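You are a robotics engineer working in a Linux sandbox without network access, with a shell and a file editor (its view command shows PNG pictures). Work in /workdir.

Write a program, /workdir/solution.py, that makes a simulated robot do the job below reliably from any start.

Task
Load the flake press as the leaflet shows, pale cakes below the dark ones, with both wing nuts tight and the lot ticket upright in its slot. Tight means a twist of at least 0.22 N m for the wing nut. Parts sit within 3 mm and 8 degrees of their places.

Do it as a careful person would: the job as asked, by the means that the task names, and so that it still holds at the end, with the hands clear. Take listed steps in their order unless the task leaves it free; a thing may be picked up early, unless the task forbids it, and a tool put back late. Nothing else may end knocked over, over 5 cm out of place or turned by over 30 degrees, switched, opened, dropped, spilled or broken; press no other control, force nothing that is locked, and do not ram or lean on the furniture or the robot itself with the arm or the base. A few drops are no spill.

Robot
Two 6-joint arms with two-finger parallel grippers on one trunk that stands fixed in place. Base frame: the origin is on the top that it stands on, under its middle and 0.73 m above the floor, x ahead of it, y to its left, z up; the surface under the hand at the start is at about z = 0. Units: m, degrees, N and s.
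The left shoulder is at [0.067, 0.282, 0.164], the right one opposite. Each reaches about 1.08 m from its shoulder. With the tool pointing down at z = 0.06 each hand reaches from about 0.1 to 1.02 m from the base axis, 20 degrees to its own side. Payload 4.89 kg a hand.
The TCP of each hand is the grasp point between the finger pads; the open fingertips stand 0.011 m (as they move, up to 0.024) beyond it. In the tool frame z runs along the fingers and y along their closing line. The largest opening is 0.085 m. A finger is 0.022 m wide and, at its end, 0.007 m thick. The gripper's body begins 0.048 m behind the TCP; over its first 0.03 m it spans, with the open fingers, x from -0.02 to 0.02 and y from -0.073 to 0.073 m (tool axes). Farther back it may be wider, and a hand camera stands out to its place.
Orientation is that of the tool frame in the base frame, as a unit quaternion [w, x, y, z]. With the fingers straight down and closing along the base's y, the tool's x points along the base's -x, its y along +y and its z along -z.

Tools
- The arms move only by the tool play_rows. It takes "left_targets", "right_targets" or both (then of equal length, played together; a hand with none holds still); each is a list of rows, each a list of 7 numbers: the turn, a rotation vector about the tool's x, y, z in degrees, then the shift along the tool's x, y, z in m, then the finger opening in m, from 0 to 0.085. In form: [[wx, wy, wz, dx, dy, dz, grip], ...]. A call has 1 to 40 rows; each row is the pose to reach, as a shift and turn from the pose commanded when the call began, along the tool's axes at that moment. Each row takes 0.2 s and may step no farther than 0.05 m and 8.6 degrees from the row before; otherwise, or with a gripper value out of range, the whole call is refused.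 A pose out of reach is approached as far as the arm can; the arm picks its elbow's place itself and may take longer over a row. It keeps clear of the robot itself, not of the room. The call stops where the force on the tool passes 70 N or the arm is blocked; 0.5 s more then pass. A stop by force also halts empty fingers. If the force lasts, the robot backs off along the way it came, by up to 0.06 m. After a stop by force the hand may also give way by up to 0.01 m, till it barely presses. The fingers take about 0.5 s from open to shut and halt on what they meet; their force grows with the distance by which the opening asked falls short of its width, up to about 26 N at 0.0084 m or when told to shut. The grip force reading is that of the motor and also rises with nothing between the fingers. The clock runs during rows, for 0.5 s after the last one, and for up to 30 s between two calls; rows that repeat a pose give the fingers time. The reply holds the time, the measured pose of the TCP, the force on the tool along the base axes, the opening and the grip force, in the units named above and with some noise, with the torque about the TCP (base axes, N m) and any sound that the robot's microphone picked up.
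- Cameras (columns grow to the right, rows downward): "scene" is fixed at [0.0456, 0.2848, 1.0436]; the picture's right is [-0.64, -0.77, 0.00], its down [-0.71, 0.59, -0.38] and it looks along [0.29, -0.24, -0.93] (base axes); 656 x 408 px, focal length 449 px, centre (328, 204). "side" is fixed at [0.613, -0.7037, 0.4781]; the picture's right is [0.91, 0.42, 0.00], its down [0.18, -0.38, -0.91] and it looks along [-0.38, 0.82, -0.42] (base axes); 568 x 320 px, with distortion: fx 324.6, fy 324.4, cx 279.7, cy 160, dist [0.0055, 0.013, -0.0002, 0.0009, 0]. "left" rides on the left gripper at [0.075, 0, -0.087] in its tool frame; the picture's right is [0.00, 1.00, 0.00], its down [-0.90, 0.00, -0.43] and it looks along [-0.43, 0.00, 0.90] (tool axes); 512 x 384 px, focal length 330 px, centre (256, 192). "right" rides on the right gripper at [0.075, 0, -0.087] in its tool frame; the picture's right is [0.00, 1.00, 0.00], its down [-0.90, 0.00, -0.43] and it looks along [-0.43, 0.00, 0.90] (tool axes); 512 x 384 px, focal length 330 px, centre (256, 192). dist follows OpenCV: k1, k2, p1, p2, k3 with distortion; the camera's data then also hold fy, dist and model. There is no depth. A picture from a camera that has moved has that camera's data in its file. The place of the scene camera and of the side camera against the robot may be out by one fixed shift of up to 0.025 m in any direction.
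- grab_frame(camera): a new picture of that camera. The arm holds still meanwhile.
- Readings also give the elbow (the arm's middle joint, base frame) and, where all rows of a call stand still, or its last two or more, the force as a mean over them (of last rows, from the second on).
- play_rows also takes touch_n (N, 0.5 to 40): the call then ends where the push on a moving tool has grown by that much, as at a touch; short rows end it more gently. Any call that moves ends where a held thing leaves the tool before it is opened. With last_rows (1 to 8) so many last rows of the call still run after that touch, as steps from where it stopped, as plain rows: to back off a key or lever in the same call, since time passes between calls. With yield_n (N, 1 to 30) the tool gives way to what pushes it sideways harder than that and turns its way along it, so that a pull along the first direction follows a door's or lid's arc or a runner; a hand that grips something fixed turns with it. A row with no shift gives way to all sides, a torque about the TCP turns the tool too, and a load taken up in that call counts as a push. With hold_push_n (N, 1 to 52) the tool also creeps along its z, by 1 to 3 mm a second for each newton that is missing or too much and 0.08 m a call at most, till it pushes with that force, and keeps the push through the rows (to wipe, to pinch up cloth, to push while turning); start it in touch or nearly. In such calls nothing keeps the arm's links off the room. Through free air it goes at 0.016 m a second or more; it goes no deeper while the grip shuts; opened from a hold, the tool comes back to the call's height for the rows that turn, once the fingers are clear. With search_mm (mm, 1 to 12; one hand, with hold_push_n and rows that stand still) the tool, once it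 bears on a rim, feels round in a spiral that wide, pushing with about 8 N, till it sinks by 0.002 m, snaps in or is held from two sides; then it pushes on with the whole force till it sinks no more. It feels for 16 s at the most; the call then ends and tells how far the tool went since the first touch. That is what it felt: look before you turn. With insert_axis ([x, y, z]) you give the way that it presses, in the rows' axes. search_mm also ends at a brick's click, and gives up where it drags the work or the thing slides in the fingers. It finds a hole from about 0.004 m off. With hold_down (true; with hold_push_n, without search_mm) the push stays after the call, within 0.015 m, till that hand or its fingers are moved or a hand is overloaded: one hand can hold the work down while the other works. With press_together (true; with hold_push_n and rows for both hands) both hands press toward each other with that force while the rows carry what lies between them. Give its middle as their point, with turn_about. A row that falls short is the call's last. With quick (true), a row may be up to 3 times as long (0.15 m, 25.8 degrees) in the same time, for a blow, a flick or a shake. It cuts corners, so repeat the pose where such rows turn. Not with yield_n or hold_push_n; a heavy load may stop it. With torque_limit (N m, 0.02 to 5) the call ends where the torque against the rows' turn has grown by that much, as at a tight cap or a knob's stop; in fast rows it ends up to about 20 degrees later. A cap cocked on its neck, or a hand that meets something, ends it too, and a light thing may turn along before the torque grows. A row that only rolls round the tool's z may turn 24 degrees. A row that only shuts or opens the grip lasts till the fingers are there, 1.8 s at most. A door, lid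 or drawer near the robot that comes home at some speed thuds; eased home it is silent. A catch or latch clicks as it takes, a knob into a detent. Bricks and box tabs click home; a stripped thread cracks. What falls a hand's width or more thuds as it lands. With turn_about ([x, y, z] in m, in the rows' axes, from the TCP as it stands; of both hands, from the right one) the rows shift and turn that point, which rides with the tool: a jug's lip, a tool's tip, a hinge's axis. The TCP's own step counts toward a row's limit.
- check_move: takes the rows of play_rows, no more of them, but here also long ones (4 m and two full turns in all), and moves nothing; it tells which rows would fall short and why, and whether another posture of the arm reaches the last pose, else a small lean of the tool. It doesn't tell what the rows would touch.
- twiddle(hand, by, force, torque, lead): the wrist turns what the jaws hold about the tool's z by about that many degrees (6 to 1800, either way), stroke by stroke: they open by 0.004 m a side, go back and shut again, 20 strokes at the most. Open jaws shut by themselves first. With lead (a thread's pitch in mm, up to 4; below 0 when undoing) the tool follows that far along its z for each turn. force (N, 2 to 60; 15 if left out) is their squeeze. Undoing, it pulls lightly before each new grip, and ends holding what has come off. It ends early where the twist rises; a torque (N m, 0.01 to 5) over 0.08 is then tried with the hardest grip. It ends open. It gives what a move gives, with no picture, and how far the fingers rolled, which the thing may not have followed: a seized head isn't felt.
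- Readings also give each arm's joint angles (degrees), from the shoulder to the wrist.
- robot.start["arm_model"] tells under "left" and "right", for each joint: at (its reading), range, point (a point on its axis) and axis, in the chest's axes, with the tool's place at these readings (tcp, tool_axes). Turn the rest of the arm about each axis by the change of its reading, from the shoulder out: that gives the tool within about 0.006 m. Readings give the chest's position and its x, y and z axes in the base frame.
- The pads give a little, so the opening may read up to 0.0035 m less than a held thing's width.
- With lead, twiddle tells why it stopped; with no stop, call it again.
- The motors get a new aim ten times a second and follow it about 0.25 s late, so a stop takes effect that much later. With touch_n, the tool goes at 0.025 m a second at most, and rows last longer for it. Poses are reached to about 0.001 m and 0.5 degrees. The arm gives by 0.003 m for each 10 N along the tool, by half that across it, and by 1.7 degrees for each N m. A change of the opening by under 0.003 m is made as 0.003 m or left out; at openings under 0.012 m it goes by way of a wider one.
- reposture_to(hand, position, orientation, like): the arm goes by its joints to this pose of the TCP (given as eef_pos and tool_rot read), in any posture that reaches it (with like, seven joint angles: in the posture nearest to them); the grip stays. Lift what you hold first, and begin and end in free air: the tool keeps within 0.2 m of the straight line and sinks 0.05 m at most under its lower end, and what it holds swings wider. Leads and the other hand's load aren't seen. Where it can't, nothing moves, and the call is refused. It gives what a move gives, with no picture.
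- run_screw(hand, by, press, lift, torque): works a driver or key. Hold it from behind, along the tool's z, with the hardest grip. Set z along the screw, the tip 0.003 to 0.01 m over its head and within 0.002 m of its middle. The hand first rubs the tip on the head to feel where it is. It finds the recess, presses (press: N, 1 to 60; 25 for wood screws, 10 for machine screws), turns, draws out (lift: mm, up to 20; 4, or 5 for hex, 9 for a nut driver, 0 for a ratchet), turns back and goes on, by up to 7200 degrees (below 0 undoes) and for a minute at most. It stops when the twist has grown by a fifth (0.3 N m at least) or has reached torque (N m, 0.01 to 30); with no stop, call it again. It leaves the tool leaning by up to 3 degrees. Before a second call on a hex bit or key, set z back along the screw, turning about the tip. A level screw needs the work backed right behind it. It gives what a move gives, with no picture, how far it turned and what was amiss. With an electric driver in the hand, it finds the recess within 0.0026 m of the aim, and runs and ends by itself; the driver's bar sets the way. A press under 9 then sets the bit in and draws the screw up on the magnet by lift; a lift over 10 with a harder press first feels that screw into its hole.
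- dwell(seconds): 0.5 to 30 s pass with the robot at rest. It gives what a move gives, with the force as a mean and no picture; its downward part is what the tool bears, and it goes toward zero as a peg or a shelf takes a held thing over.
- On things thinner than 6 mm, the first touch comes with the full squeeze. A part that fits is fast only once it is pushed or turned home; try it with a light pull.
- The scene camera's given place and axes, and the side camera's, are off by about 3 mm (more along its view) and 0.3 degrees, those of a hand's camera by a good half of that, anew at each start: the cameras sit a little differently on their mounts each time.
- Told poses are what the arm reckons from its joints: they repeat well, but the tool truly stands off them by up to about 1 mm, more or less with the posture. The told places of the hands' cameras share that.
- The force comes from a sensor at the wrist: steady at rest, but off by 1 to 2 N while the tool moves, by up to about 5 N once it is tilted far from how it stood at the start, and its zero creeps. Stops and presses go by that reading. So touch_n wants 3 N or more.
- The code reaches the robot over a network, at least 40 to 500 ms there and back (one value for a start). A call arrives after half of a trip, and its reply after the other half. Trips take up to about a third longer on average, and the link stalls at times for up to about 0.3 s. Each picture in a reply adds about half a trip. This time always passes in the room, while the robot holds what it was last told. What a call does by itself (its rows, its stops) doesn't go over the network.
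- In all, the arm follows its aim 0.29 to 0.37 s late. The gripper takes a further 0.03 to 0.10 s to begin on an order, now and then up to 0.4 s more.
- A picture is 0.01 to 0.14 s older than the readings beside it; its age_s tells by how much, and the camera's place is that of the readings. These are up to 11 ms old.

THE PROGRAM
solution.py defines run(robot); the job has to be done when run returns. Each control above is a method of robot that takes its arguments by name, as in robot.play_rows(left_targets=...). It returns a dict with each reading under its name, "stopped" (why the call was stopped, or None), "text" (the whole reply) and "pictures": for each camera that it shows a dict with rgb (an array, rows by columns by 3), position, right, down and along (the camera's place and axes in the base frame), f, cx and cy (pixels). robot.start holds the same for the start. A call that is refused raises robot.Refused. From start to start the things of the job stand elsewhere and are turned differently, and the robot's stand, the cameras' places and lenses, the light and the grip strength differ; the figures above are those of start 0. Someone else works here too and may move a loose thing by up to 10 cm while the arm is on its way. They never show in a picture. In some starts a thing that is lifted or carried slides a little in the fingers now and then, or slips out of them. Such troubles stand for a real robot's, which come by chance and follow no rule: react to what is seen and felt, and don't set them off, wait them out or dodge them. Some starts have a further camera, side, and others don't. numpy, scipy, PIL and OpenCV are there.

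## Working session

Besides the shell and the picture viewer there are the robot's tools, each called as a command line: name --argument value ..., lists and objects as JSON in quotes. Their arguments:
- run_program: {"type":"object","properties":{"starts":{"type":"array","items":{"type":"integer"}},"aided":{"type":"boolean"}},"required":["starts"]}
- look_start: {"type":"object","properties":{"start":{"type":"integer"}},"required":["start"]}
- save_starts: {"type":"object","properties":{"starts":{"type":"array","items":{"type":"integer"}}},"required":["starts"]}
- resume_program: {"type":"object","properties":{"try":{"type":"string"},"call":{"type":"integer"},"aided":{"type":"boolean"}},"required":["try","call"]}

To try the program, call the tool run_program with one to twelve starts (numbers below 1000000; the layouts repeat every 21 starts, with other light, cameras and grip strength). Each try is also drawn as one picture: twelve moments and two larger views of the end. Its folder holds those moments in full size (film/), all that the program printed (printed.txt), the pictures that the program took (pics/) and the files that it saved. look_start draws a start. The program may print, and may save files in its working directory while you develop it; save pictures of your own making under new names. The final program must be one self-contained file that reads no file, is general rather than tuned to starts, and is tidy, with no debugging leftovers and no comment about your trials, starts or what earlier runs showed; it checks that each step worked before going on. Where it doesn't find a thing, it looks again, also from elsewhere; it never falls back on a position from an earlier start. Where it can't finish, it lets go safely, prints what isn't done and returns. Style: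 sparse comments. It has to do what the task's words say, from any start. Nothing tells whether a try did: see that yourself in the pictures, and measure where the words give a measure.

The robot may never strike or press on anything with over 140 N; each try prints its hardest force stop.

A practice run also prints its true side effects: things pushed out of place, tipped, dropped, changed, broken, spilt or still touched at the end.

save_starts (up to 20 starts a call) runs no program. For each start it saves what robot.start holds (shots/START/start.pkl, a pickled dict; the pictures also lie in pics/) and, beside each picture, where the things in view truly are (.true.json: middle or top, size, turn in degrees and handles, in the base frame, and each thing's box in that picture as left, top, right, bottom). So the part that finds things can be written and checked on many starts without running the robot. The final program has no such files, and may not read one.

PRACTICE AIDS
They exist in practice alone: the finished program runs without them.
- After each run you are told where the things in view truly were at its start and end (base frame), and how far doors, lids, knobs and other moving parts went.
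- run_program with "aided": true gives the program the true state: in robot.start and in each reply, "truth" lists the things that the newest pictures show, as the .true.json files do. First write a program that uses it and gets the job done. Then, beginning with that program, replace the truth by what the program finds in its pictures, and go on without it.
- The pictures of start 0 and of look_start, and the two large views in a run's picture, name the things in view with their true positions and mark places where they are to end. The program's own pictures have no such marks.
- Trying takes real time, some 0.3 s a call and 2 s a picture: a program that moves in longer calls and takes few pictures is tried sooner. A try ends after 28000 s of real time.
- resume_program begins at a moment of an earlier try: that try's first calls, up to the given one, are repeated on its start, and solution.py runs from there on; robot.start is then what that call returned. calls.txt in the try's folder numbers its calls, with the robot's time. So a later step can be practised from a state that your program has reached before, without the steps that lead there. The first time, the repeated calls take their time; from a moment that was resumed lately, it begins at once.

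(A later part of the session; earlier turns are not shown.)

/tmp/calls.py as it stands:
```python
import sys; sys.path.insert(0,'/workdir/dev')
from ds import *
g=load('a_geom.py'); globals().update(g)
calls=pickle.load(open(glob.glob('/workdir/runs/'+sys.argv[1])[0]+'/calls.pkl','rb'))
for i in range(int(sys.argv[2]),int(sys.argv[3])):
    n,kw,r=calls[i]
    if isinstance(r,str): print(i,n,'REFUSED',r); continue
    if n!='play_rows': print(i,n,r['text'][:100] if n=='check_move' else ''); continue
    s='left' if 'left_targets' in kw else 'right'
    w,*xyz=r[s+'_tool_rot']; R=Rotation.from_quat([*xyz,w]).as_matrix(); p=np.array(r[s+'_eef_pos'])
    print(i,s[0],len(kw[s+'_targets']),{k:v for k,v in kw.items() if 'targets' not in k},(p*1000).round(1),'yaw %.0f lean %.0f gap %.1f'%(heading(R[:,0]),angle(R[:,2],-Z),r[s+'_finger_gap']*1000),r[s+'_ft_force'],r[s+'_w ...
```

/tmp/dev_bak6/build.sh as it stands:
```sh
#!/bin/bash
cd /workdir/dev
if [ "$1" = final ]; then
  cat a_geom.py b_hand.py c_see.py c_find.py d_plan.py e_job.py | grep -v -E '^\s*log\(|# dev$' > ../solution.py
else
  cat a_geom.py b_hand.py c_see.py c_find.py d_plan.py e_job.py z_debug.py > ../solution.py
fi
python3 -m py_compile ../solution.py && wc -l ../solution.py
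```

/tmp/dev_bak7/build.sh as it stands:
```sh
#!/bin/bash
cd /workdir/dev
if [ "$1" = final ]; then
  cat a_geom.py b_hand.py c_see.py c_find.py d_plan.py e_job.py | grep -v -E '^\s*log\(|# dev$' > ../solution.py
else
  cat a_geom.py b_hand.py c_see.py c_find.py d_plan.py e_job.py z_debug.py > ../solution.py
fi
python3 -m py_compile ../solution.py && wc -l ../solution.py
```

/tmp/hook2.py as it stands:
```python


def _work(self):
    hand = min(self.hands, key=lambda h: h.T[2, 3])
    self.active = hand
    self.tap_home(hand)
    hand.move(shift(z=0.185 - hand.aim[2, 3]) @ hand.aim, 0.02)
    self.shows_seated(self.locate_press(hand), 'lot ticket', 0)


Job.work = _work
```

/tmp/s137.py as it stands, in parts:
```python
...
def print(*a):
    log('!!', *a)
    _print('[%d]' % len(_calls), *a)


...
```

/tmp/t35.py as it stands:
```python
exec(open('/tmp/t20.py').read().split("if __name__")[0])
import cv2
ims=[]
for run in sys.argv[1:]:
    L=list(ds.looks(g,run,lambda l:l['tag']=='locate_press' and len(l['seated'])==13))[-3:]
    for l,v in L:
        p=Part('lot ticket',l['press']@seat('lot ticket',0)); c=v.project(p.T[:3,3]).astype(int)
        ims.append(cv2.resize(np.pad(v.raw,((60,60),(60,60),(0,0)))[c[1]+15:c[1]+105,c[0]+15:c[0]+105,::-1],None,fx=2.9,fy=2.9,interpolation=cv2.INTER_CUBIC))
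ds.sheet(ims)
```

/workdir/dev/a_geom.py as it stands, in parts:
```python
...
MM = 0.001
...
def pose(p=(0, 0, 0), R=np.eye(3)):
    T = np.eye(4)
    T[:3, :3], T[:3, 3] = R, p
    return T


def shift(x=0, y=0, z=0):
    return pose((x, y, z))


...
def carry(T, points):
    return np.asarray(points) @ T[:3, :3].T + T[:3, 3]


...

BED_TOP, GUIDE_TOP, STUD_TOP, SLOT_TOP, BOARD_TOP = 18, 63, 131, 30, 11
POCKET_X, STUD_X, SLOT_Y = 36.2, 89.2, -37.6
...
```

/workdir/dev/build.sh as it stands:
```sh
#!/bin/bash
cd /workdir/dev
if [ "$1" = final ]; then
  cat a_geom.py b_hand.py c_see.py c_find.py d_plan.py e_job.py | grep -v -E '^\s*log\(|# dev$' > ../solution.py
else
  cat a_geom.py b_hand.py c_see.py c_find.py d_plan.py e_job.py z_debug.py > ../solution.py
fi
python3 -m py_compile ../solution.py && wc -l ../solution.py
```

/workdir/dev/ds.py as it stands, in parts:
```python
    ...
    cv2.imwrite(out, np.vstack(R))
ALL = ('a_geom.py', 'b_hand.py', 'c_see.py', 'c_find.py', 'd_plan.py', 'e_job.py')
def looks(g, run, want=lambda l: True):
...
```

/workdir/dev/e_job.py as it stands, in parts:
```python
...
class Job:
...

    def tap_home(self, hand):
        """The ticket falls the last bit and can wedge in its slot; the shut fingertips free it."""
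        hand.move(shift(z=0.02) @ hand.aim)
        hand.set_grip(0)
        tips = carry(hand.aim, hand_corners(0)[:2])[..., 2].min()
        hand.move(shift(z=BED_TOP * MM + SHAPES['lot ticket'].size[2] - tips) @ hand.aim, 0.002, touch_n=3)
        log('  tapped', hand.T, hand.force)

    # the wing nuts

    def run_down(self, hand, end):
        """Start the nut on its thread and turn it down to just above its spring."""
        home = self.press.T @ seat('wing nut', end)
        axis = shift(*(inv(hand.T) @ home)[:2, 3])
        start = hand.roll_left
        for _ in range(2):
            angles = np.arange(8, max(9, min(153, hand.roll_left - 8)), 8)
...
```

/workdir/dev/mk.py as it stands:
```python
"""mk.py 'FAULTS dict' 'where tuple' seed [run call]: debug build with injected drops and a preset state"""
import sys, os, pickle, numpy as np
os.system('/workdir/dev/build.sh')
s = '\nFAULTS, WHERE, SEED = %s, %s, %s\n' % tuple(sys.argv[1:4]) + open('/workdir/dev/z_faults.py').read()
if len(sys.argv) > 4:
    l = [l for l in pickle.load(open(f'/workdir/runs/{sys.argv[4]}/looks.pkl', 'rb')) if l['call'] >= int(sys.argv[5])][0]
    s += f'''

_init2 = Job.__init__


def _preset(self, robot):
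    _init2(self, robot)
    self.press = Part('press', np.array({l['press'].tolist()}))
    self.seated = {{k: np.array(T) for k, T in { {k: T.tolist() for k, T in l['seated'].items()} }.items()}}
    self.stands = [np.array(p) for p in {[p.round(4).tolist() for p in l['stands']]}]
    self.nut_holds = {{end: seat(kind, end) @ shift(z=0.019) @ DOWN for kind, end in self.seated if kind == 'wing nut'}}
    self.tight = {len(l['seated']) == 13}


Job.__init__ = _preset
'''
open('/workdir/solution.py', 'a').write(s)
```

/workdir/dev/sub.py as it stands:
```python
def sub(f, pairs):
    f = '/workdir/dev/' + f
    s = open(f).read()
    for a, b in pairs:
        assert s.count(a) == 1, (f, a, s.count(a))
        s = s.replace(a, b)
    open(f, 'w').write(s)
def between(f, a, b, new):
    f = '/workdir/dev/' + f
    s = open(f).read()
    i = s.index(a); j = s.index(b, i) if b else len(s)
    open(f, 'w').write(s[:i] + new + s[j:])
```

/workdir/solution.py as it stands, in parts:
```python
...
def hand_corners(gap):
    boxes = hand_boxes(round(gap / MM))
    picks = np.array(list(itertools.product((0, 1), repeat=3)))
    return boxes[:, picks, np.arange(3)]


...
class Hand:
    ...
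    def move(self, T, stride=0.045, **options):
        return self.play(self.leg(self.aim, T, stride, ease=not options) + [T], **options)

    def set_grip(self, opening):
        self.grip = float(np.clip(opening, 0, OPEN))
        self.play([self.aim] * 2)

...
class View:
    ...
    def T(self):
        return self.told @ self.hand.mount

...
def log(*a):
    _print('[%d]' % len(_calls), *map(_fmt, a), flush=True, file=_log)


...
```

resume_program --try "037_start234" --call 723

```text
start 234: the program ran to its end; ended at 1472 s after 15 calls; force stops 0; side effects: none; picture: runs/041_start234/film.png
truly, at the start (base frame, m): press bed middle [0.275, -0.016, 0.065], turned 157.0 degrees; pale leaf cake middle [0.205, 0.318, 0.019], turned -15.0 degrees; dark leaf cake middle [0.315, 0.3, 0.019], turned -95.0 degrees; parting plate middle [0.312, -0.185, 0.023], turned -90.0 degrees; follower block middle [0.397, 0.3, 0.025], turned -90.0 degrees; die spring middle [0.326, 0.152, 0.024], turned 75.0 degrees; pale leaf cake middle [0.202, 0.164, 0.019], turned 135.0 degrees; dark leaf cake middle [0.315, 0.215, 0.019], turned -85.0 degrees; parting plate middle [0.312, -0.27, 0.023], turned -90.0 degrees; follower block middle [0.397, 0.215, 0.025], turned -90.0 degrees; die spring middle [0.217, 0.231, 0.024], turned 151.0 degrees; yoke bar middle [0.4, -0.25, 0.017], turned -90.0 degrees; lot ticket middle [0.315, -0.335, 0.036], turned 180.0 degrees; wing nut middle [0.233, -0.19, 0.022], turned 90.0 degrees; wing nut middle [0.237, -0.322, 0.022], turned -39.0 degrees; flake press leaflet middle [0.594, 0.049, 0.133], turned -85.0 degrees
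truly, at the end (base frame, m): press bed middle [0.273, -0.016, 0.065], turned 157.0 degrees; pale leaf cake middle [0.241, -0.002, 0.026], turned -23.0 degrees; dark leaf cake middle [0.307, -0.031, 0.047], turned -113.0 degrees; parting plate middle [0.24, -0.001, 0.036], turned -113.0 degrees; follower block middle [0.307, -0.03, 0.069], turned -114.0 degrees; die spring middle [0.192, 0.019, 0.108], turned 40.0 degrees; pale leaf cake middle [0.307, -0.03, 0.026], turned -23.0 degrees; dark leaf cake middle [0.241, -0.002, 0.047], turned -114.0 degrees; follower block middle [0.241, -0.002, 0.069], turned -113.0 degrees; die spring middle [0.355, -0.051, 0.108], turned 131.0 degrees; yoke bar middle [0.273, -0.015, 0.089], turned 157.0 degrees; lot ticket middle [0.286, 0.02, 0.047], turned 157.0 degrees; wing nut middle [0.192, 0.019, 0.131], turned 167.0 degrees; wing nut middle [0.355, -0.051, 0.131], turned 101.0 degrees; filter flannel middle [0.425, -0.503, 0.02], its own corners [[0.413, -0.508, 0.001], [0.348, -0.59, 0.01], [0.378, -0.591, 0.041], [0.547, -0.441, 0.001]], 26% lying open; muslin middle [0.313, 0.44, 0.022], its own corners [[0.32, 0.476, 0.001], [0.413, 0.472, 0.02], [0.249, 0.44, 0.042], [0.179, 0.456, 0.005]], 20% lying open
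[15] Not done: 1 x lot ticket not in place
```

```bash
cd /workdir/runs; cat 041_start234/log.txt | cut -c1-220; python3 /tmp/calls.py 041_start234 0 4 | cut -c1-200
```

```text
[3]   tapped <[287.3, 20.0, 97.3] yaw 156.7 tilt 179.8> [-0.2, 0.2, 0.5]
[13] press right 3 <[271.9, -15.8, 0.0] yaw 156.6 tilt 0.0> 0.6835 [0.8, -0.0, -1.9, -0.2, -0.1, -0.1]
[13]   seated? lot ticket 0 [-2.4, 1.7, 3.7] 7.823 0.6987
[15] !! Not done: 1 x lot ticket not in place
0 r 3 {} [287.5  19.4 108.3] yaw 157 lean 0 gap 12.1 [-0.4, 0.7, -0.2] [-0.07, -0.04, -0.04] 
1 r 2 {} [287.4  19.5 109.6] yaw 157 lean 0 gap 0.0 [0.2, 0.5, -0.6] [-0.04, 0.02, -0.05] 
2 r 10 {'touch_n': 3} [287.3  20.   97.3] yaw 157 lean 0 gap 0.0 [-0.2, 0.2, 0.5] [0.01, -0.02, -0.02] stopped in row 9 (right hand): the force on the tool changed by as much as was asked; the 
3 r 8 {} [287.4  19.2 185.3] yaw 157 lean 0 gap 0.0 [-0.1, 0.0, -0.7] [0.03, -0.03, -0.04] 
```

```bash
cd /workdir/dev && python3 - <<'E'
from sub import between
between('e_job.py', "    def tap_home(", "    # the wing nuts", '''    def tap_home(self, hand):
        """The ticket falls the last bit and can wedge askew in its slot; the shut fingertips free it."""
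        along, inward, _ = self.press.T[:3, :3].T
        hand.move(shift(z=0.02) @ hand.aim)
        hand.set_grip(0)
        tips = carry(hand.aim, hand_corners(0)[:2])[..., 2].min()
        low = pose((TICKET_TOP * MM - tips) * Z - 0.003 * inward) @ hand.aim
        for slant in (0, 1, -1):
            hand.move(pose(0.012 * (Z + slant * along)) @ low)
            hand.move(low, 0.002, touch_n=3)
            log('  tapped', slant, (hand.T - low)[:3, 3] * 1000, hand.force)
            if hand.T[2, 3] < low[2, 3] + MM:
                break

''')
from sub import sub
sub('a_geom.py', [("BED_TOP, GUIDE_TOP, STUD_TOP, SLOT_TOP, BOARD_TOP = 18, 63, 131, 30, 11", "BED_TOP, GUIDE_TOP, STUD_TOP, SLOT_TOP, TICKET_TOP, BOARD_TOP = 18, 63, 131, 30, 68, 11")])
E
python3 mk.py "{'x':0}" "(0.3,1.0)" 0 037_start234 723; cat /tmp/hook2.py >> ../solution.py
```

```text
1728 ../solution.py
```

resume_program --try "037_start234" --call 723

```text
start 234: the program ran to its end; ended at 1478 s after 18 calls; force stops 0; side effects: none; picture: runs/042_start234/film.png
truly, at the start (base frame, m): press bed middle [0.275, -0.016, 0.065], turned 157.0 degrees; pale leaf cake middle [0.205, 0.318, 0.019], turned -15.0 degrees; dark leaf cake middle [0.315, 0.3, 0.019], turned -95.0 degrees; parting plate middle [0.312, -0.185, 0.023], turned -90.0 degrees; follower block middle [0.397, 0.3, 0.025], turned -90.0 degrees; die spring middle [0.326, 0.152, 0.024], turned 75.0 degrees; pale leaf cake middle [0.202, 0.164, 0.019], turned 135.0 degrees; dark leaf cake middle [0.315, 0.215, 0.019], turned -85.0 degrees; parting plate middle [0.312, -0.27, 0.023], turned -90.0 degrees; follower block middle [0.397, 0.215, 0.025], turned -90.0 degrees; die spring middle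 [0.217, 0.231, 0.024], turned 151.0 degrees; yoke bar middle [0.4, -0.25, 0.017], turned -90.0 degrees; lot ticket middle [0.315, -0.335, 0.036], turned 180.0 degrees; wing nut middle [0.233, -0.19, 0.022], turned 90.0 degrees; wing nut middle [0.237, -0.322, 0.022], turned -39.0 degrees; flake press leaflet middle [0.594, 0.049, 0.133], turned -85.0 degrees
truly, at the end (base frame, m): press bed middle [0.273, -0.016, 0.065], turned 157.0 degrees; pale leaf cake middle [0.241, -0.002, 0.026], turned -23.0 degrees; dark leaf cake middle [0.307, -0.031, 0.047], turned -113.0 degrees; parting plate middle [0.24, -0.001, 0.036], turned -113.0 degrees; follower block middle [0.307, -0.03, 0.069], turned -114.0 degrees; die spring middle [0.192, 0.019, 0.108], turned 40.0 degrees; pale leaf cake middle [0.307, -0.03, 0.026], turned -23.0 degrees; dark leaf cake middle [0.241, -0.002, 0.047], turned -114.0 degrees; follower block middle [0.241, -0.002, 0.069], turned -113.0 degrees; die spring middle [0.355, -0.051, 0.108], turned 131.0 degrees; yoke bar middle [0.273, -0.015, 0.089], turned 157.0 degrees; lot ticket middle [0.288, 0.019, 0.043], turned 157.0 degrees; wing nut middle [0.192, 0.019, 0.131], turned 167.0 degrees; wing nut middle [0.355, -0.051, 0.131], turned 101.0 degrees; filter flannel middle [0.425, -0.503, 0.02], its own corners [[0.413, -0.508, 0.001], [0.348, -0.59, 0.01], [0.378, -0.591, 0.041], [0.547, -0.441, 0.001]], 26% lying open; muslin middle [0.313, 0.44, 0.022], its own corners [[0.32, 0.476, 0.001], [0.413, 0.472, 0.02], [0.249, 0.44, 0.042], [0.179, 0.456, 0.005]], 20% lying open
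[18] Not done: 1 x lot ticket not in place
```

```bash
cd /workdir/runs; cat 042_start234/log.txt | cut -c1-220; python3 /tmp/calls.py 042_start234 0 9 | cut -c1-200
```

```text
[4]   tapped 0 [0.8, 0.4, 4.2] [0.4, 0.1, 0.3]
[6]   tapped 1 [-1.2, 0.3, 0.6] [-0.2, 0.1, -0.2]
[16] press right 3 <[271.9, -15.7, 0.0] yaw 156.6 tilt 0.0> 0.6708 [0.8, 0.1, -2.0, -0.2, -0.1, -0.0]
[16]   seated? lot ticket 0 [0.1, 0.0, -0.0] 0.4914 0.6494
[18] !! Not done: 1 x lot ticket not in place
0 r 3 {} [287.5  19.4 108.4] yaw 157 lean 0 gap 12.1 [0.1, 0.7, -0.4] [-0.08, 0.03, -0.04] 
1 r 2 {} [287.5  19.4 108.3] yaw 157 lean 0 gap 0.0 [0.2, 0.5, -0.5] [-0.05, 0.04, -0.03] 
2 r 3 {} [288.8  22.2 104.4] yaw 157 lean 0 gap 0.0 [-0.3, 0.1, 0.1] [0.02, -0.05, -0.01] 
3 r 8 {'touch_n': 3} [289.5  22.4  96.5] yaw 157 lean 0 gap 0.0 [0.4, 0.1, 0.3] [0.01, 0.04, -0.01] stopped in row 7 (right hand): the force on the tool changed by as much as was asked; the 
4 r 3 {} [276.5  26.8 104.8] yaw 157 lean 0 gap 0.0 [0.5, 0.5, 0.0] [-0.01, 0.07, -0.05] 
5 r 10 {'touch_n': 3} [287.5  22.3  92.9] yaw 157 lean 0 gap 0.0 [-0.2, 0.1, -0.2] [0.0, -0.04, 0.0] 
6 r 8 {} [287.9  21.9 185.4] yaw 157 lean 0 gap 0.0 [-0.1, -0.2, -0.3] [0.06, -0.01, -0.05] 
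7 check_move every row is in reach
8 r 8 {} [271.3 -16.3 190.3] yaw 110 lean 0 gap 0.0 [0.3, 0.2, -0.5] [0.02, 0.07, -0.03] 
```

```bash
cd /workdir/dev && ./build.sh
```

```text
1728 ../solution.py
```

run_program --starts '[244,245,246,247,248,249,250,251]' --aided false

```text
start 244: the program ran to its end; ended at 1216 s after 704 calls; force stops 0; side effects: none; picture: runs/043_start244/film.png
truly, at the start (base frame, m): press bed middle [0.329, -0.012, 0.065], turned -19.0 degrees; pale leaf cake middle [0.197, 0.302, 0.018], turned -132.0 degrees; dark leaf cake middle [0.3, 0.314, 0.019], turned 0.0 degrees; parting plate middle [0.32, -0.183, 0.023], turned -94.0 degrees; follower block middle [0.397, 0.3, 0.025], turned -90.0 degrees; die spring middle [0.249, 0.158, 0.024], turned 68.0 degrees; pale leaf cake middle [0.204, 0.219, 0.019], turned -18.0 degrees; dark leaf cake middle [0.315, 0.215, 0.019], turned -85.0 degrees; parting plate middle [0.314, -0.267, 0.023], turned -94.0 degrees; follower block middle [0.397, 0.215, 0.025], turned -90.0 degrees; die spring middle [0.333, 0.131, 0.024], turned 67.0 degrees; yoke bar middle [0.403, -0.254, 0.017], turned -94.0 degrees; lot ticket middle [0.312, -0.332, 0.036], turned 176.0 degrees; wing nut middle [0.264, -0.137, 0.022], turned 127.0 degrees; wing nut middle [0.222, -0.203, 0.022], turned -150.0 degrees; flake press leaflet middle [0.587, 0.066, 0.133], turned -91.0 degrees
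truly, at the end (base frame, m): press bed middle [0.329, -0.012, 0.065], turned -19.0 degrees; pale leaf cake middle [0.295, 0.0, 0.026], turned -109.0 degrees; dark leaf cake middle [0.363, -0.024, 0.047], turned -19.0 degrees; parting plate middle [0.295, 0.0, 0.036], turned -109.0 degrees; follower block middle [0.363, -0.024, 0.069], turned -109.0 degrees; die spring middle [0.413, -0.041, 0.108], turned 59.0 degrees; pale leaf cake middle [0.363, -0.023, 0.026], turned -110.0 degrees; dark leaf cake middle [0.295, 0.0, 0.047], turned -109.0 degrees; parting plate middle [0.362, -0.022, 0.036], turned 161.0 degrees; follower block middle [0.294, 0.0, 0.069], turned -109.0 degrees; die spring middle [0.245, 0.018, 0.108], turned 46.0 degrees; yoke bar middle [0.329, -0.011, 0.089], turned 161.0 degrees; lot ticket middle [0.316, -0.047, 0.043], turned 161.0 degrees; wing nut middle [0.413, -0.041, 0.131], turned -15.0 degrees; wing nut middle [0.244, 0.017, 0.131], turned -64.0 degrees; filter flannel middle [0.425, -0.503, 0.02], its own corners [[0.413, -0.508, 0.001], [0.348, -0.59, 0.01], [0.378, -0.591, 0.041], [0.547, -0.441, 0.001]], 26% lying open
[704] The press is loaded.

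start 245: the program ran to its end; ended at 1476 s after 814 calls; force stops 0; side effects: none; picture: runs/043_start245/film.png
truly, at the start (base frame, m): press bed middle [0.315, -0.015, 0.065], turned -90.0 degrees; pale leaf cake middle [0.238, 0.324, 0.019], turned -29.0 degrees; dark leaf cake middle [0.315, 0.3, 0.019], turned -95.0 degrees; parting plate middle [0.312, -0.185, 0.023], turned -90.0 degrees; follower block middle [0.397, 0.3, 0.025], turned -90.0 degrees; die spring middle [0.224, 0.088, 0.009], turned -180.0 degrees; pale leaf cake middle [0.233, 0.215, 0.019], turned -85.0 degrees; dark leaf cake middle [0.315, 0.215, 0.019], turned -85.0 degrees; parting plate middle [0.312, -0.27, 0.023], turned -90.0 degrees; follower block middle [0.439, 0.213, 0.023], turned -33.0 degrees; die spring middle [0.365, 0.137, 0.024], turned 90.0 degrees; yoke bar middle [0.42, -0.18, 0.017], turned -87.0 degrees; lot ticket middle [0.315, -0.335, 0.036], turned 180.0 degrees; wing nut middle [0.235, -0.219, 0.022], turned 135.0 degrees; wing nut middle [0.217, -0.318, 0.022], turned -172.0 degrees; flake press leaflet middle [0.612, -0.025, 0.133], turned -91.0 degrees
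truly, at the end (base frame, m): press bed middle [0.314, -0.015, 0.065], turned -90.0 degrees; pale leaf cake middle [0.314, 0.021, 0.026], turned -90.0 degrees; dark leaf cake middle [0.314, 0.02, 0.047], turned 180.0 degrees; parting plate middle [0.313, -0.05, 0.036], turned 0.0 degrees; follower block middle [0.313, -0.051, 0.069], turned 180.0 degrees; die spring middle [0.313, -0.104, 0.108], turned 0.0 degrees; pale leaf cake middle [0.314, -0.052, 0.026], turned 0.0 degrees; dark leaf cake middle [0.314, -0.052, 0.047], turned 180.0 degrees; parting plate middle [0.313, 0.02, 0.036], turned -90.0 degrees; follower block middle [0.313, 0.021, 0.069], turned -90.0 degrees; die spring middle [0.313, 0.074, 0.108], turned 59.0 degrees; yoke bar middle [0.313, -0.015, 0.089], turned -90.0 degrees; lot ticket middle [0.276, -0.015, 0.043], turned -90.0 degrees; wing nut middle [0.314, 0.074, 0.131], turned -89.0 degrees; wing nut middle [0.314, -0.104, 0.131], turned -178.0 degrees; filter flannel middle [0.425, -0.503, 0.02], its own corners [[0.413, -0.508, 0.001], [0.348, -0.59, 0.01], [0.378, -0.591, 0.041], [0.547, -0.441, 0.001]], 26% lying open
[194] Setback: the dark cake has been moved.
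[814] The press is loaded.

start 246: the program ran to its end; ended at 1255 s after 759 calls; force stops 0; side effects: none; picture: runs/043_start246/film.png
truly, at the start (base frame, m): press bed middle [0.322, 0.049, 0.065], turned 22.0 degrees; pale leaf cake middle [0.216, 0.341, 0.019], turned -41.0 degrees; dark leaf cake middle [0.321, 0.385, 0.019], turned -178.0 degrees; parting plate middle [0.307, -0.136, 0.023], turned -88.0 degrees; follower block middle [0.398, 0.353, 0.025], turned -90.0 degrees; die spring middle [0.317, 0.218, 0.024], turned -97.0 degrees; pale leaf cake middle [0.246, 0.262, 0.019], turned -11.0 degrees; dark leaf cake middle [0.316, 0.268, 0.019], turned -85.0 degrees; parting plate middle [0.31, -0.221, 0.023], turned -88.0 degrees; follower block middle [0.398, 0.268, 0.025], turned -90.0 degrees; die spring middle [0.398, 0.211, 0.024], turned 34.0 degrees; yoke bar middle [0.397, -0.198, 0.017], turned -88.0 degrees; lot ticket middle [0.315, -0.285, 0.036], turned -178.0 degrees; wing nut middle [0.231, -0.165, 0.022], turned -112.0 degrees; wing nut middle [0.255, -0.227, 0.022], turned -110.0 degrees; flake press leaflet middle [0.604, 0.139, 0.133], turned -93.0 degrees
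truly, at the end (base frame, m): press bed middle [0.322, 0.05, 0.065], turned 22.0 degrees; pale leaf cake middle [0.354, 0.063, 0.026], turned -159.0 degrees; dark leaf cake middle [0.356, 0.063, 0.047], turned -159.0 degrees; parting plate middle [0.289, 0.038, 0.036], turned -68.0 degrees; follower block middle [0.355, 0.064, 0.069], turned -68.0 degrees; die spring middle [0.404, 0.083, 0.108], turned -103.0 degrees; pale leaf cake middle [0.288, 0.037, 0.026], turned 22.0 degrees; dark leaf cake middle [0.287, 0.037, 0.047], turned 22.0 degrees; parting plate middle [0.354, 0.063, 0.036], turned -159.0 degrees; follower block middle [0.288, 0.037, 0.069], turned 22.0 degrees; die spring middle [0.238, 0.018, 0.108], turned -10.0 degrees; yoke bar middle [0.321, 0.051, 0.089], turned -158.0 degrees; lot ticket middle [0.336, 0.015, 0.043], turned -158.0 degrees; wing nut middle [0.404, 0.083, 0.131], turned -9.0 degrees; wing nut middle [0.239, 0.017, 0.131], turned -78.0 degrees; filter flannel middle [0.425, -0.453, 0.02], its own corners [[0.413, -0.458, 0.001], [0.348, -0.54, 0.01], [0.378, -0.541, 0.041], [0.547, -0.391, 0.001]], 26% lying open
[305] Setback: the yoke bar has been moved.
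[759] The press is loaded.

start 247: the program ran to its end; ended at 1351 s after 736 calls; force stops 0; side effects: none; picture: runs/043_start247/film.png
truly, at the start (base frame, m): press bed middle [0.351, 0.095, 0.065], turned 30.0 degrees; pale leaf cake middle [0.204, 0.388, 0.019], turned 49.0 degrees; dark leaf cake middle [0.284, 0.415, 0.019], turned 90.0 degrees; parting plate middle [0.308, -0.083, 0.023], turned -83.0 degrees; follower block middle [0.397, 0.4, 0.025], turned -90.0 degrees; die spring middle [0.4, 0.227, 0.024], turned 89.0 degrees; pale leaf cake middle [0.194, 0.244, 0.017], turned 23.0 degrees; dark leaf cake middle [0.315, 0.315, 0.019], turned -85.0 degrees; parting plate middle [0.318, -0.168, 0.023], turned -83.0 degrees; follower block middle [0.397, 0.315, 0.025], turned -90.0 degrees; die spring middle [0.316, 0.246, 0.024], turned 44.0 degrees; yoke bar middle [0.403, -0.137, 0.017], turned -83.0 degrees; lot ticket middle [0.329, -0.232, 0.036], turned -173.0 degrees; wing nut middle [0.215, -0.127, 0.022], turned -38.0 degrees; wing nut middle [0.243, -0.241, 0.022], turned -142.0 degrees; flake press leaflet middle [0.617, 0.046, 0.133], turned -90.0 degrees
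truly, at the end (base frame, m): press bed middle [0.351, 0.094, 0.065], turned 30.0 degrees; pale leaf cake middle [0.383, 0.112, 0.026], turned -60.0 degrees; dark leaf cake middle [0.383, 0.111, 0.047], turned 120.0 degrees; parting plate middle [0.32, 0.076, 0.036], turned -61.0 degrees; follower block middle [0.383, 0.112, 0.069], turned -60.0 degrees; die spring middle [0.274, 0.05, 0.108], turned 50.0 degrees; pale leaf cake middle [0.32, 0.075, 0.026], turned 120.0 degrees; dark leaf cake middle [0.32, 0.076, 0.047], turned -60.0 degrees; parting plate middle [0.383, 0.112, 0.036], turned -150.0 degrees; follower block middle [0.32, 0.076, 0.069], turned -60.0 degrees; die spring middle [0.428, 0.138, 0.108], turned 37.0 degrees; yoke bar middle [0.352, 0.094, 0.089], turned -151.0 degrees; lot ticket middle [0.37, 0.062, 0.043], turned -150.0 degrees; wing nut middle [0.274, 0.05, 0.131], turned 100.0 degrees; wing nut middle [0.428, 0.138, 0.131], turned 17.0 degrees; filter flannel middle [0.425, -0.403, 0.02], its own corners [[0.413, -0.408, 0.001], [0.348, -0.49, 0.01], [0.378, -0.491, 0.041], [0.548, -0.341, 0.001]], 26% lying open
[736] The press is loaded.

start 248: the program ran to its end; ended at 1233 s after 747 calls; force stops 0; side effects: none; picture: runs/043_start248/film.png
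truly, at the start (base frame, m): press bed middle [0.294, -0.014, 0.065], turned 168.0 degrees; pale leaf cake middle [0.208, 0.338, 0.019], turned 96.0 degrees; dark leaf cake middle [0.315, 0.302, 0.019], turned -100.0 degrees; parting plate middle [0.308, -0.193, 0.023], turned -86.0 degrees; follower block middle [0.388, 0.198, 0.025], turned 168.0 degrees; die spring middle [0.288, 0.162, 0.024], turned 128.0 degrees; pale leaf cake middle [0.232, 0.262, 0.019], turned -105.0 degrees; dark leaf cake middle [0.308, 0.217, 0.019], turned -90.0 degrees; parting plate middle [0.314, -0.278, 0.023], turned -86.0 degrees; follower block middle [0.427, 0.101, 0.021], turned 77.0 degrees; die spring middle [0.201, 0.145, 0.024], turned 51.0 degrees; yoke bar middle [0.4, -0.252, 0.017], turned -86.0 degrees; lot ticket middle [0.322, -0.343, 0.036], turned -176.0 degrees; wing nut middle [0.239, -0.24, 0.022], turned -104.0 degrees; wing nut middle [0.253, -0.342, 0.022], turned 146.0 degrees; flake press leaflet middle [0.582, -0.06, 0.133], turned -88.0 degrees
truly, at the end (base frame, m): press bed middle [0.294, -0.014, 0.065], turned 168.0 degrees; pale leaf cake middle [0.259, -0.007, 0.026], turned 168.0 degrees; dark leaf cake middle [0.33, -0.022, 0.047], turned -102.0 degrees; parting plate middle [0.258, -0.006, 0.036], turned -102.0 degrees; follower block middle [0.259, -0.007, 0.069], turned 168.0 degrees; die spring middle [0.381, -0.034, 0.108], turned 115.0 degrees; pale leaf cake middle [0.329, -0.022, 0.026], turned 78.0 degrees; dark leaf cake middle [0.259, -0.006, 0.047], turned -103.0 degrees; parting plate middle [0.329, -0.021, 0.036], turned -12.0 degrees; follower block middle [0.33, -0.022, 0.069], turned 78.0 degrees; die spring middle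 [0.207, 0.004, 0.108], turned 26.0 degrees; yoke bar middle [0.294, -0.014, 0.089], turned 168.0 degrees; lot ticket middle [0.302, 0.023, 0.043], turned 168.0 degrees; wing nut middle [0.207, 0.005, 0.131], turned 31.0 degrees; wing nut middle [0.381, -0.033, 0.131], turned -111.0 degrees; filter flannel middle [0.425, -0.503, 0.02], its own corners [[0.413, -0.508, 0.001], [0.348, -0.59, 0.01], [0.378, -0.591, 0.041], [0.548, -0.441, 0.001]], 26% lying open
[747] The press is loaded.

start 249: the program ran to its end; ended at 1374 s after 733 calls; force stops 0; side effects: none; picture: runs/043_start249/film.png
truly, at the start (base frame, m): press bed middle [0.319, 0.088, 0.065], turned 3.0 degrees; pale leaf cake middle [0.223, 0.422, 0.019], turned -90.0 degrees; dark leaf cake middle [0.301, 0.452, 0.019], turned -8.0 degrees; parting plate middle [0.314, -0.037, 0.023], turned -94.0 degrees; follower block middle [0.397, 0.45, 0.025], turned -90.0 degrees; die spring middle [0.272, 0.265, 0.024], turned 178.0 degrees; pale leaf cake middle [0.195, 0.313, 0.018], turned 137.0 degrees; dark leaf cake middle [0.315, 0.365, 0.019], turned -85.0 degrees; parting plate middle [0.308, -0.121, 0.023], turned -94.0 degrees; follower block middle [0.428, 0.314, 0.025], turned -41.0 degrees; die spring middle [0.365, 0.287, 0.024], turned 90.0 degrees; yoke bar middle [0.404, -0.117, 0.017], turned -72.0 degrees; lot ticket middle [0.306, -0.186, 0.036], turned 176.0 degrees; wing nut middle [0.231, -0.131, 0.022], turned 124.0 degrees; wing nut middle [0.213, -0.184, 0.022], turned -47.0 degrees; flake press leaflet middle [0.612, 0.111, 0.133], turned -90.0 degrees
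truly, at the end (base frame, m): press bed middle [0.319, 0.088, 0.065], turned 3.0 degrees; pale leaf cake middle [0.355, 0.09, 0.026], turned 93.0 degrees; dark leaf cake middle [0.354, 0.09, 0.047], turned -87.0 degrees; parting plate middle [0.283, 0.087, 0.036], turned -87.0 degrees; follower block middle [0.356, 0.09, 0.069], turned -87.0 degrees; die spring middle [0.231, 0.084, 0.108], turned 139.0 degrees; pale leaf cake middle [0.283, 0.086, 0.026], turned -177.0 degrees; dark leaf cake middle [0.283, 0.086, 0.047], turned -87.0 degrees; parting plate middle [0.355, 0.09, 0.036], turned -177.0 degrees; follower block middle [0.283, 0.086, 0.069], turned -87.0 degrees; die spring middle [0.408, 0.093, 0.108], turned 69.0 degrees; yoke bar middle [0.319, 0.089, 0.089], turned -177.0 degrees; lot ticket middle [0.32, 0.051, 0.043], turned -177.0 degrees; wing nut middle [0.23, 0.083, 0.131], turned 111.0 degrees; wing nut middle [0.408, 0.092, 0.131], turned -159.0 degrees; filter flannel middle [0.425, -0.353, 0.02], its own corners [[0.413, -0.358, 0.001], [0.348, -0.44, 0.01], [0.378, -0.441, 0.041], [0.548, -0.291, 0.001]], 26% lying open
[733] The press is loaded.

start 250: the program ran to its end; ended at 1486 s after 918 calls; force stops 0; side effects: none; picture: runs/043_start250/film.png
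truly, at the start (base frame, m): press bed middle [0.315, -0.015, 0.065], turned -90.0 degrees; pale leaf cake middle [0.209, 0.293, 0.019], turned 145.0 degrees; dark leaf cake middle [0.315, 0.3, 0.019], turned -95.0 degrees; parting plate middle [0.317, -0.192, 0.023], turned -91.0 degrees; follower block middle [0.409, 0.319, 0.025], turned -179.0 degrees; die spring middle [0.454, 0.133, 0.009], turned -89.0 degrees; pale leaf cake middle [0.233, 0.215, 0.019], turned -85.0 degrees; dark leaf cake middle [0.315, 0.215, 0.019], turned -85.0 degrees; parting plate middle [0.316, -0.277, 0.023], turned -91.0 degrees; follower block middle [0.385, 0.192, 0.025], turned -165.0 degrees; die spring middle [0.218, 0.148, 0.024], turned 145.0 degrees; yoke bar middle [0.404, -0.258, 0.017], turned -91.0 degrees; lot ticket middle [0.318, -0.342, 0.036], turned 179.0 degrees; wing nut middle [0.213, -0.202, 0.022], turned 11.0 degrees; wing nut middle [0.225, -0.275, 0.022], turned -137.0 degrees; flake press leaflet middle [0.579, 0.102, 0.133], turned -89.0 degrees
truly, at the end (base frame, m): press bed middle [0.315, -0.015, 0.065], turned -90.0 degrees; pale leaf cake middle [0.314, -0.051, 0.026], turned 0.0 degrees; dark leaf cake middle [0.315, -0.051, 0.047], turned -180.0 degrees; parting plate middle [0.315, -0.052, 0.036], turned 0.0 degrees; follower block middle [0.315, -0.051, 0.069], turned 90.0 degrees; die spring middle [0.315, 0.075, 0.108], turned -99.0 degrees; pale leaf cake middle [0.314, 0.021, 0.026], turned -179.0 degrees; dark leaf cake middle [0.315, 0.022, 0.047], turned -180.0 degrees; parting plate middle [0.315, 0.022, 0.036], turned -90.0 degrees; follower block middle [0.315, 0.022, 0.069], turned 90.0 degrees; die spring middle [0.316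, -0.104, 0.108], turned 140.0 degrees; yoke bar middle [0.315, -0.016, 0.089], turned -90.0 degrees; lot ticket middle [0.277, -0.015, 0.043], turned -90.0 degrees; wing nut middle [0.315, -0.104, 0.131], turned -176.0 degrees; wing nut middle [0.314, 0.074, 0.131], turned 98.0 degrees; filter flannel middle [0.425, -0.503, 0.02], its own corners [[0.413, -0.508, 0.001], [0.348, -0.59, 0.01], [0.378, -0.591, 0.041], [0.547, -0.441, 0.001]], 26% lying open
[462] Setback: the wing nut has slipped out of the fingers.
[597] Setback: the wing nut is not where it was seen.
[918] The press is loaded.

start 251: the program ran to its end; ended at 1208 s after 742 calls; force stops 0; side effects: none; picture: runs/043_start251/film.png
truly, at the start (base frame, m): press bed middle [0.355, -0.043, 0.065], turned 17.0 degrees; pale leaf cake middle [0.233, 0.3, 0.019], turned -95.0 degrees; dark leaf cake middle [0.202, 0.113, 0.019], turned -77.0 degrees; parting plate middle [0.312, -0.185, 0.023], turned -90.0 degrees; follower block middle [0.397, 0.3, 0.025], turned -90.0 degrees; die spring middle [0.292, 0.128, 0.024], turned -77.0 degrees; pale leaf cake middle [0.233, 0.215, 0.019], turned -85.0 degrees; dark leaf cake middle [0.309, 0.307, 0.019], turned 66.0 degrees; parting plate middle [0.312, -0.27, 0.023], turned -90.0 degrees; follower block middle [0.414, 0.221, 0.025], turned -167.0 degrees; die spring middle [0.367, 0.155, 0.024], turned 57.0 degrees; yoke bar middle [0.412, -0.286, 0.017], turned -99.0 degrees; lot ticket middle [0.315, -0.335, 0.036], turned 180.0 degrees; wing nut middle [0.233, -0.19, 0.022], turned 90.0 degrees; wing nut middle [0.251, -0.282, 0.022], turned -38.0 degrees; flake press leaflet middle [0.608, 0.013, 0.133], turned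 -92.0 degrees
truly, at the end (base frame, m): press bed middle [0.355, -0.044, 0.065], turned 17.0 degrees; pale leaf cake middle [0.32, -0.054, 0.026], turned -73.0 degrees; dark leaf cake middle [0.32, -0.054, 0.047], turned 17.0 degrees; parting plate middle [0.321, -0.055, 0.036], turned -73.0 degrees; follower block middle [0.389, -0.034, 0.069], turned -73.0 degrees; die spring middle [0.44, -0.018, 0.108], turned -81.0 degrees; pale leaf cake middle [0.39, -0.034, 0.026], turned 107.0 degrees; dark leaf cake middle [0.39, -0.034, 0.047], turned 107.0 degrees; parting plate middle [0.39, -0.033, 0.036], turned -163.0 degrees; follower block middle [0.32, -0.055, 0.069], turned -163.0 degrees; die spring middle [0.269, -0.069, 0.108], turned 16.0 degrees; yoke bar middle [0.355, -0.044, 0.089], turned -163.0 degrees; lot ticket middle [0.365, -0.08, 0.043], turned -163.0 degrees; wing nut middle [0.27, -0.07, 0.131], turned 80.0 degrees; wing nut middle [0.44, -0.018, 0.131], turned -1.0 degrees; filter flannel middle [0.425, -0.503, 0.02], its own corners [[0.413, -0.508, 0.001], [0.348, -0.59, 0.01], [0.378, -0.591, 0.041], [0.547, -0.441, 0.001]], 26% lying open
[742] The press is loaded.
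```

```bash
cd /workdir/runs; for r in 043_*; do echo "== $r"; grep -E "tapped|seated\? lot|SOUND|STOP|ERROR|!! Setback" $r/log.txt | cut -c1-150; grep tighten $r/log.txt | grep -v "==" | tail -2 | sed -E 's/\(.* ([^ ]+ [^ ]+)\)/.. \1/' | cut -c1-100; done; ls /workdir /workdir/start0/pics; ls /tmp/*.png | head -30
```

```text
== 043_start244
[692]   tapped 0 [-0.4, -0.3, 0.5] [-0.6, -0.1, 0.5]
[702]   seated? lot ticket 0 [-0.2, 0.1, 1.8] 0.6114 0.5616
[641]   tighten 1 52 .. 0.11 0.58 0.018
[654]   tighten -1 16 .. 0.16 0.76 0.018
== 043_start245
[194] !! Setback: the dark cake has been moved.
[802]   tapped 0 [0.1, 0.3, 0.2] [-1.6, 1.4, 1.3]
[812]   seated? lot ticket 0 [0.0, 0.2, 1.0] 0.5544 0.6858
[749]   tighten -1 164 .. 0.35 0.4 0.0185
[763]   tighten 1 20 .. 0.35 0.76 0.0187
== 043_start246
[305] !! Setback: the yoke bar has been moved.
[533]   STOP stopped in row 2 (right hand): it sank and bears again, or is held from two sides; the commanded pose is now the measured one
[747]   tapped 0 [-0.2, 0.1, 0.4] [-0.3, 0.0, 0.4]
[757]   seated? lot ticket 0 [0.1, 0.1, -0.5] 0.2897 0.7154
[696]   tighten 1 56 .. 0.31 0.78 0.0179
[709]   tighten -1 16 .. 0.23 0.39 0.0179
== 043_start247
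[724]   tapped 0 [-0.1, 0.1, 0.0] [-1.0, -0.4, -1.1]
[734]   seated? lot ticket 0 [0.5, -0.0, 0.0] 0.9524 0.5797
[672]   tighten -1 134 .. 0.28 0.37 0.018
[685]   tighten 1 16 .. 0.19 0.5 0.018
== 043_start248
[735]   tapped 0 [0.5, 0.1, 0.0] [1.3, -0.8, 0.5]
[745]   seated? lot ticket 0 [0.1, -0.2, 0.3] 0.7842 0.5208
[679]   tighten -1 360 .. 0.29 0.38 0.018
[696]   tighten 1 28 .. 0.32 0.7 0.018
== 043_start249
[721]   tapped 0 [-0.0, -0.4, -0.2] [0.3, 1.0, -0.1]
[731]   seated? lot ticket 0 [-0.8, 0.5, 0.5] 0.7751 0.5966
[668]   tighten -1 150 .. 0.3 0.38 0.0181
[682]   tighten 1 16 .. 0.15 0.39 0.0181
== 043_start250
[321]   STOP stopped in row 2 (right hand): it sank and bears again, or is held from two sides; the commanded pose is now the measured one
[462]   STOP stopped in row 27 (right hand): the held thing left the tool; the commanded pose is now the measured one
[462]   SOUND heard: thud
[462] !! Setback: the wing nut has slipped out of the fingers.
[530]   STOP stopped in row 2 (right hand): it sank and bears again, or is held from two sides; the commanded pose is now the measured one
[597] !! Setback: the wing nut is not where it was seen.
[906]   tapped 0 [-0.3, 0.2, 0.1] [-0.1, 0.0, -0.5]
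[916]   seated? lot ticket 0 [0.0, -0.3, 0.4] 0.5595 0.73
[854]   tighten -1 156 .. 0.15 0.37 0.018
[867]   tighten 1 16 .. 0.12 0.46 0.018
== 043_start251
[507]   STOP stopped in row 2 (right hand): it sank and bears again, or is held from two sides; the commanded pose is now the measured one
[730]   tapped 0 [-0.2, 0.2, -0.1] [-0.3, 0.0, 0.6]
[740]   seated? lot ticket 0 [-0.2, -0.2, 0.5] 0.5925 0.6701
[678]   tighten -1 178 .. 0.28 0.46 0.0182
[691]   tighten 1 16 .. 0.14 0.53 0.0182
/workdir:
__pycache__
all.py
dev
pics
runs
shots
solution.py
start0

/workdir/start0/pics:
000_left.json
000_left.png
000_right.json
000_right.png
000_scene.json
000_scene.png
000_side.json
000_side.png
/tmp/a.png
/tmp/b.png
/tmp/m.png
/tmp/m0.png
/tmp/m1.png
/tmp/m2.png
```

```bash
cd /workdir; ls runs | head -12; ls runs/001*/pics 2>/dev/null | head -30; ls pics | head
```

```text
003_start0
004_start0
005_start0
006_start0
007_start0
008_start0
009_start0
010_start22
010_start25
010_start26
010_start27
010_start28
```

View /workdir/runs/043_start250/film.png

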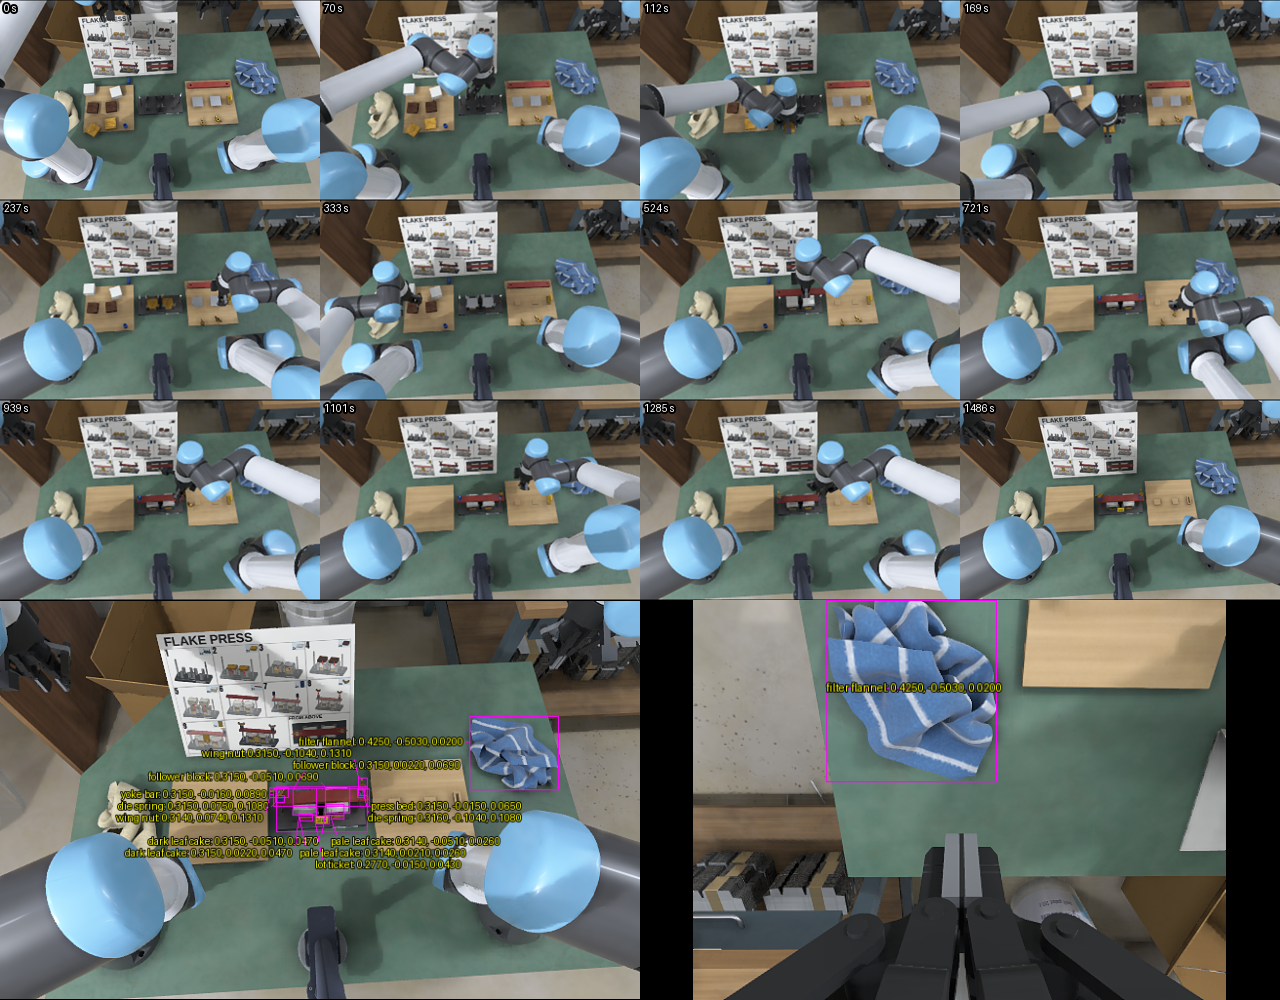

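```bash
cd /workdir/dev; python3 /tmp/t35.py 043_start244 043_start245 043_start249 043_start248 && python3 -c "
import cv2; print(cv2.imread('/tmp/m.png').shape)"
```

```text
(522, 1600, 3)
```

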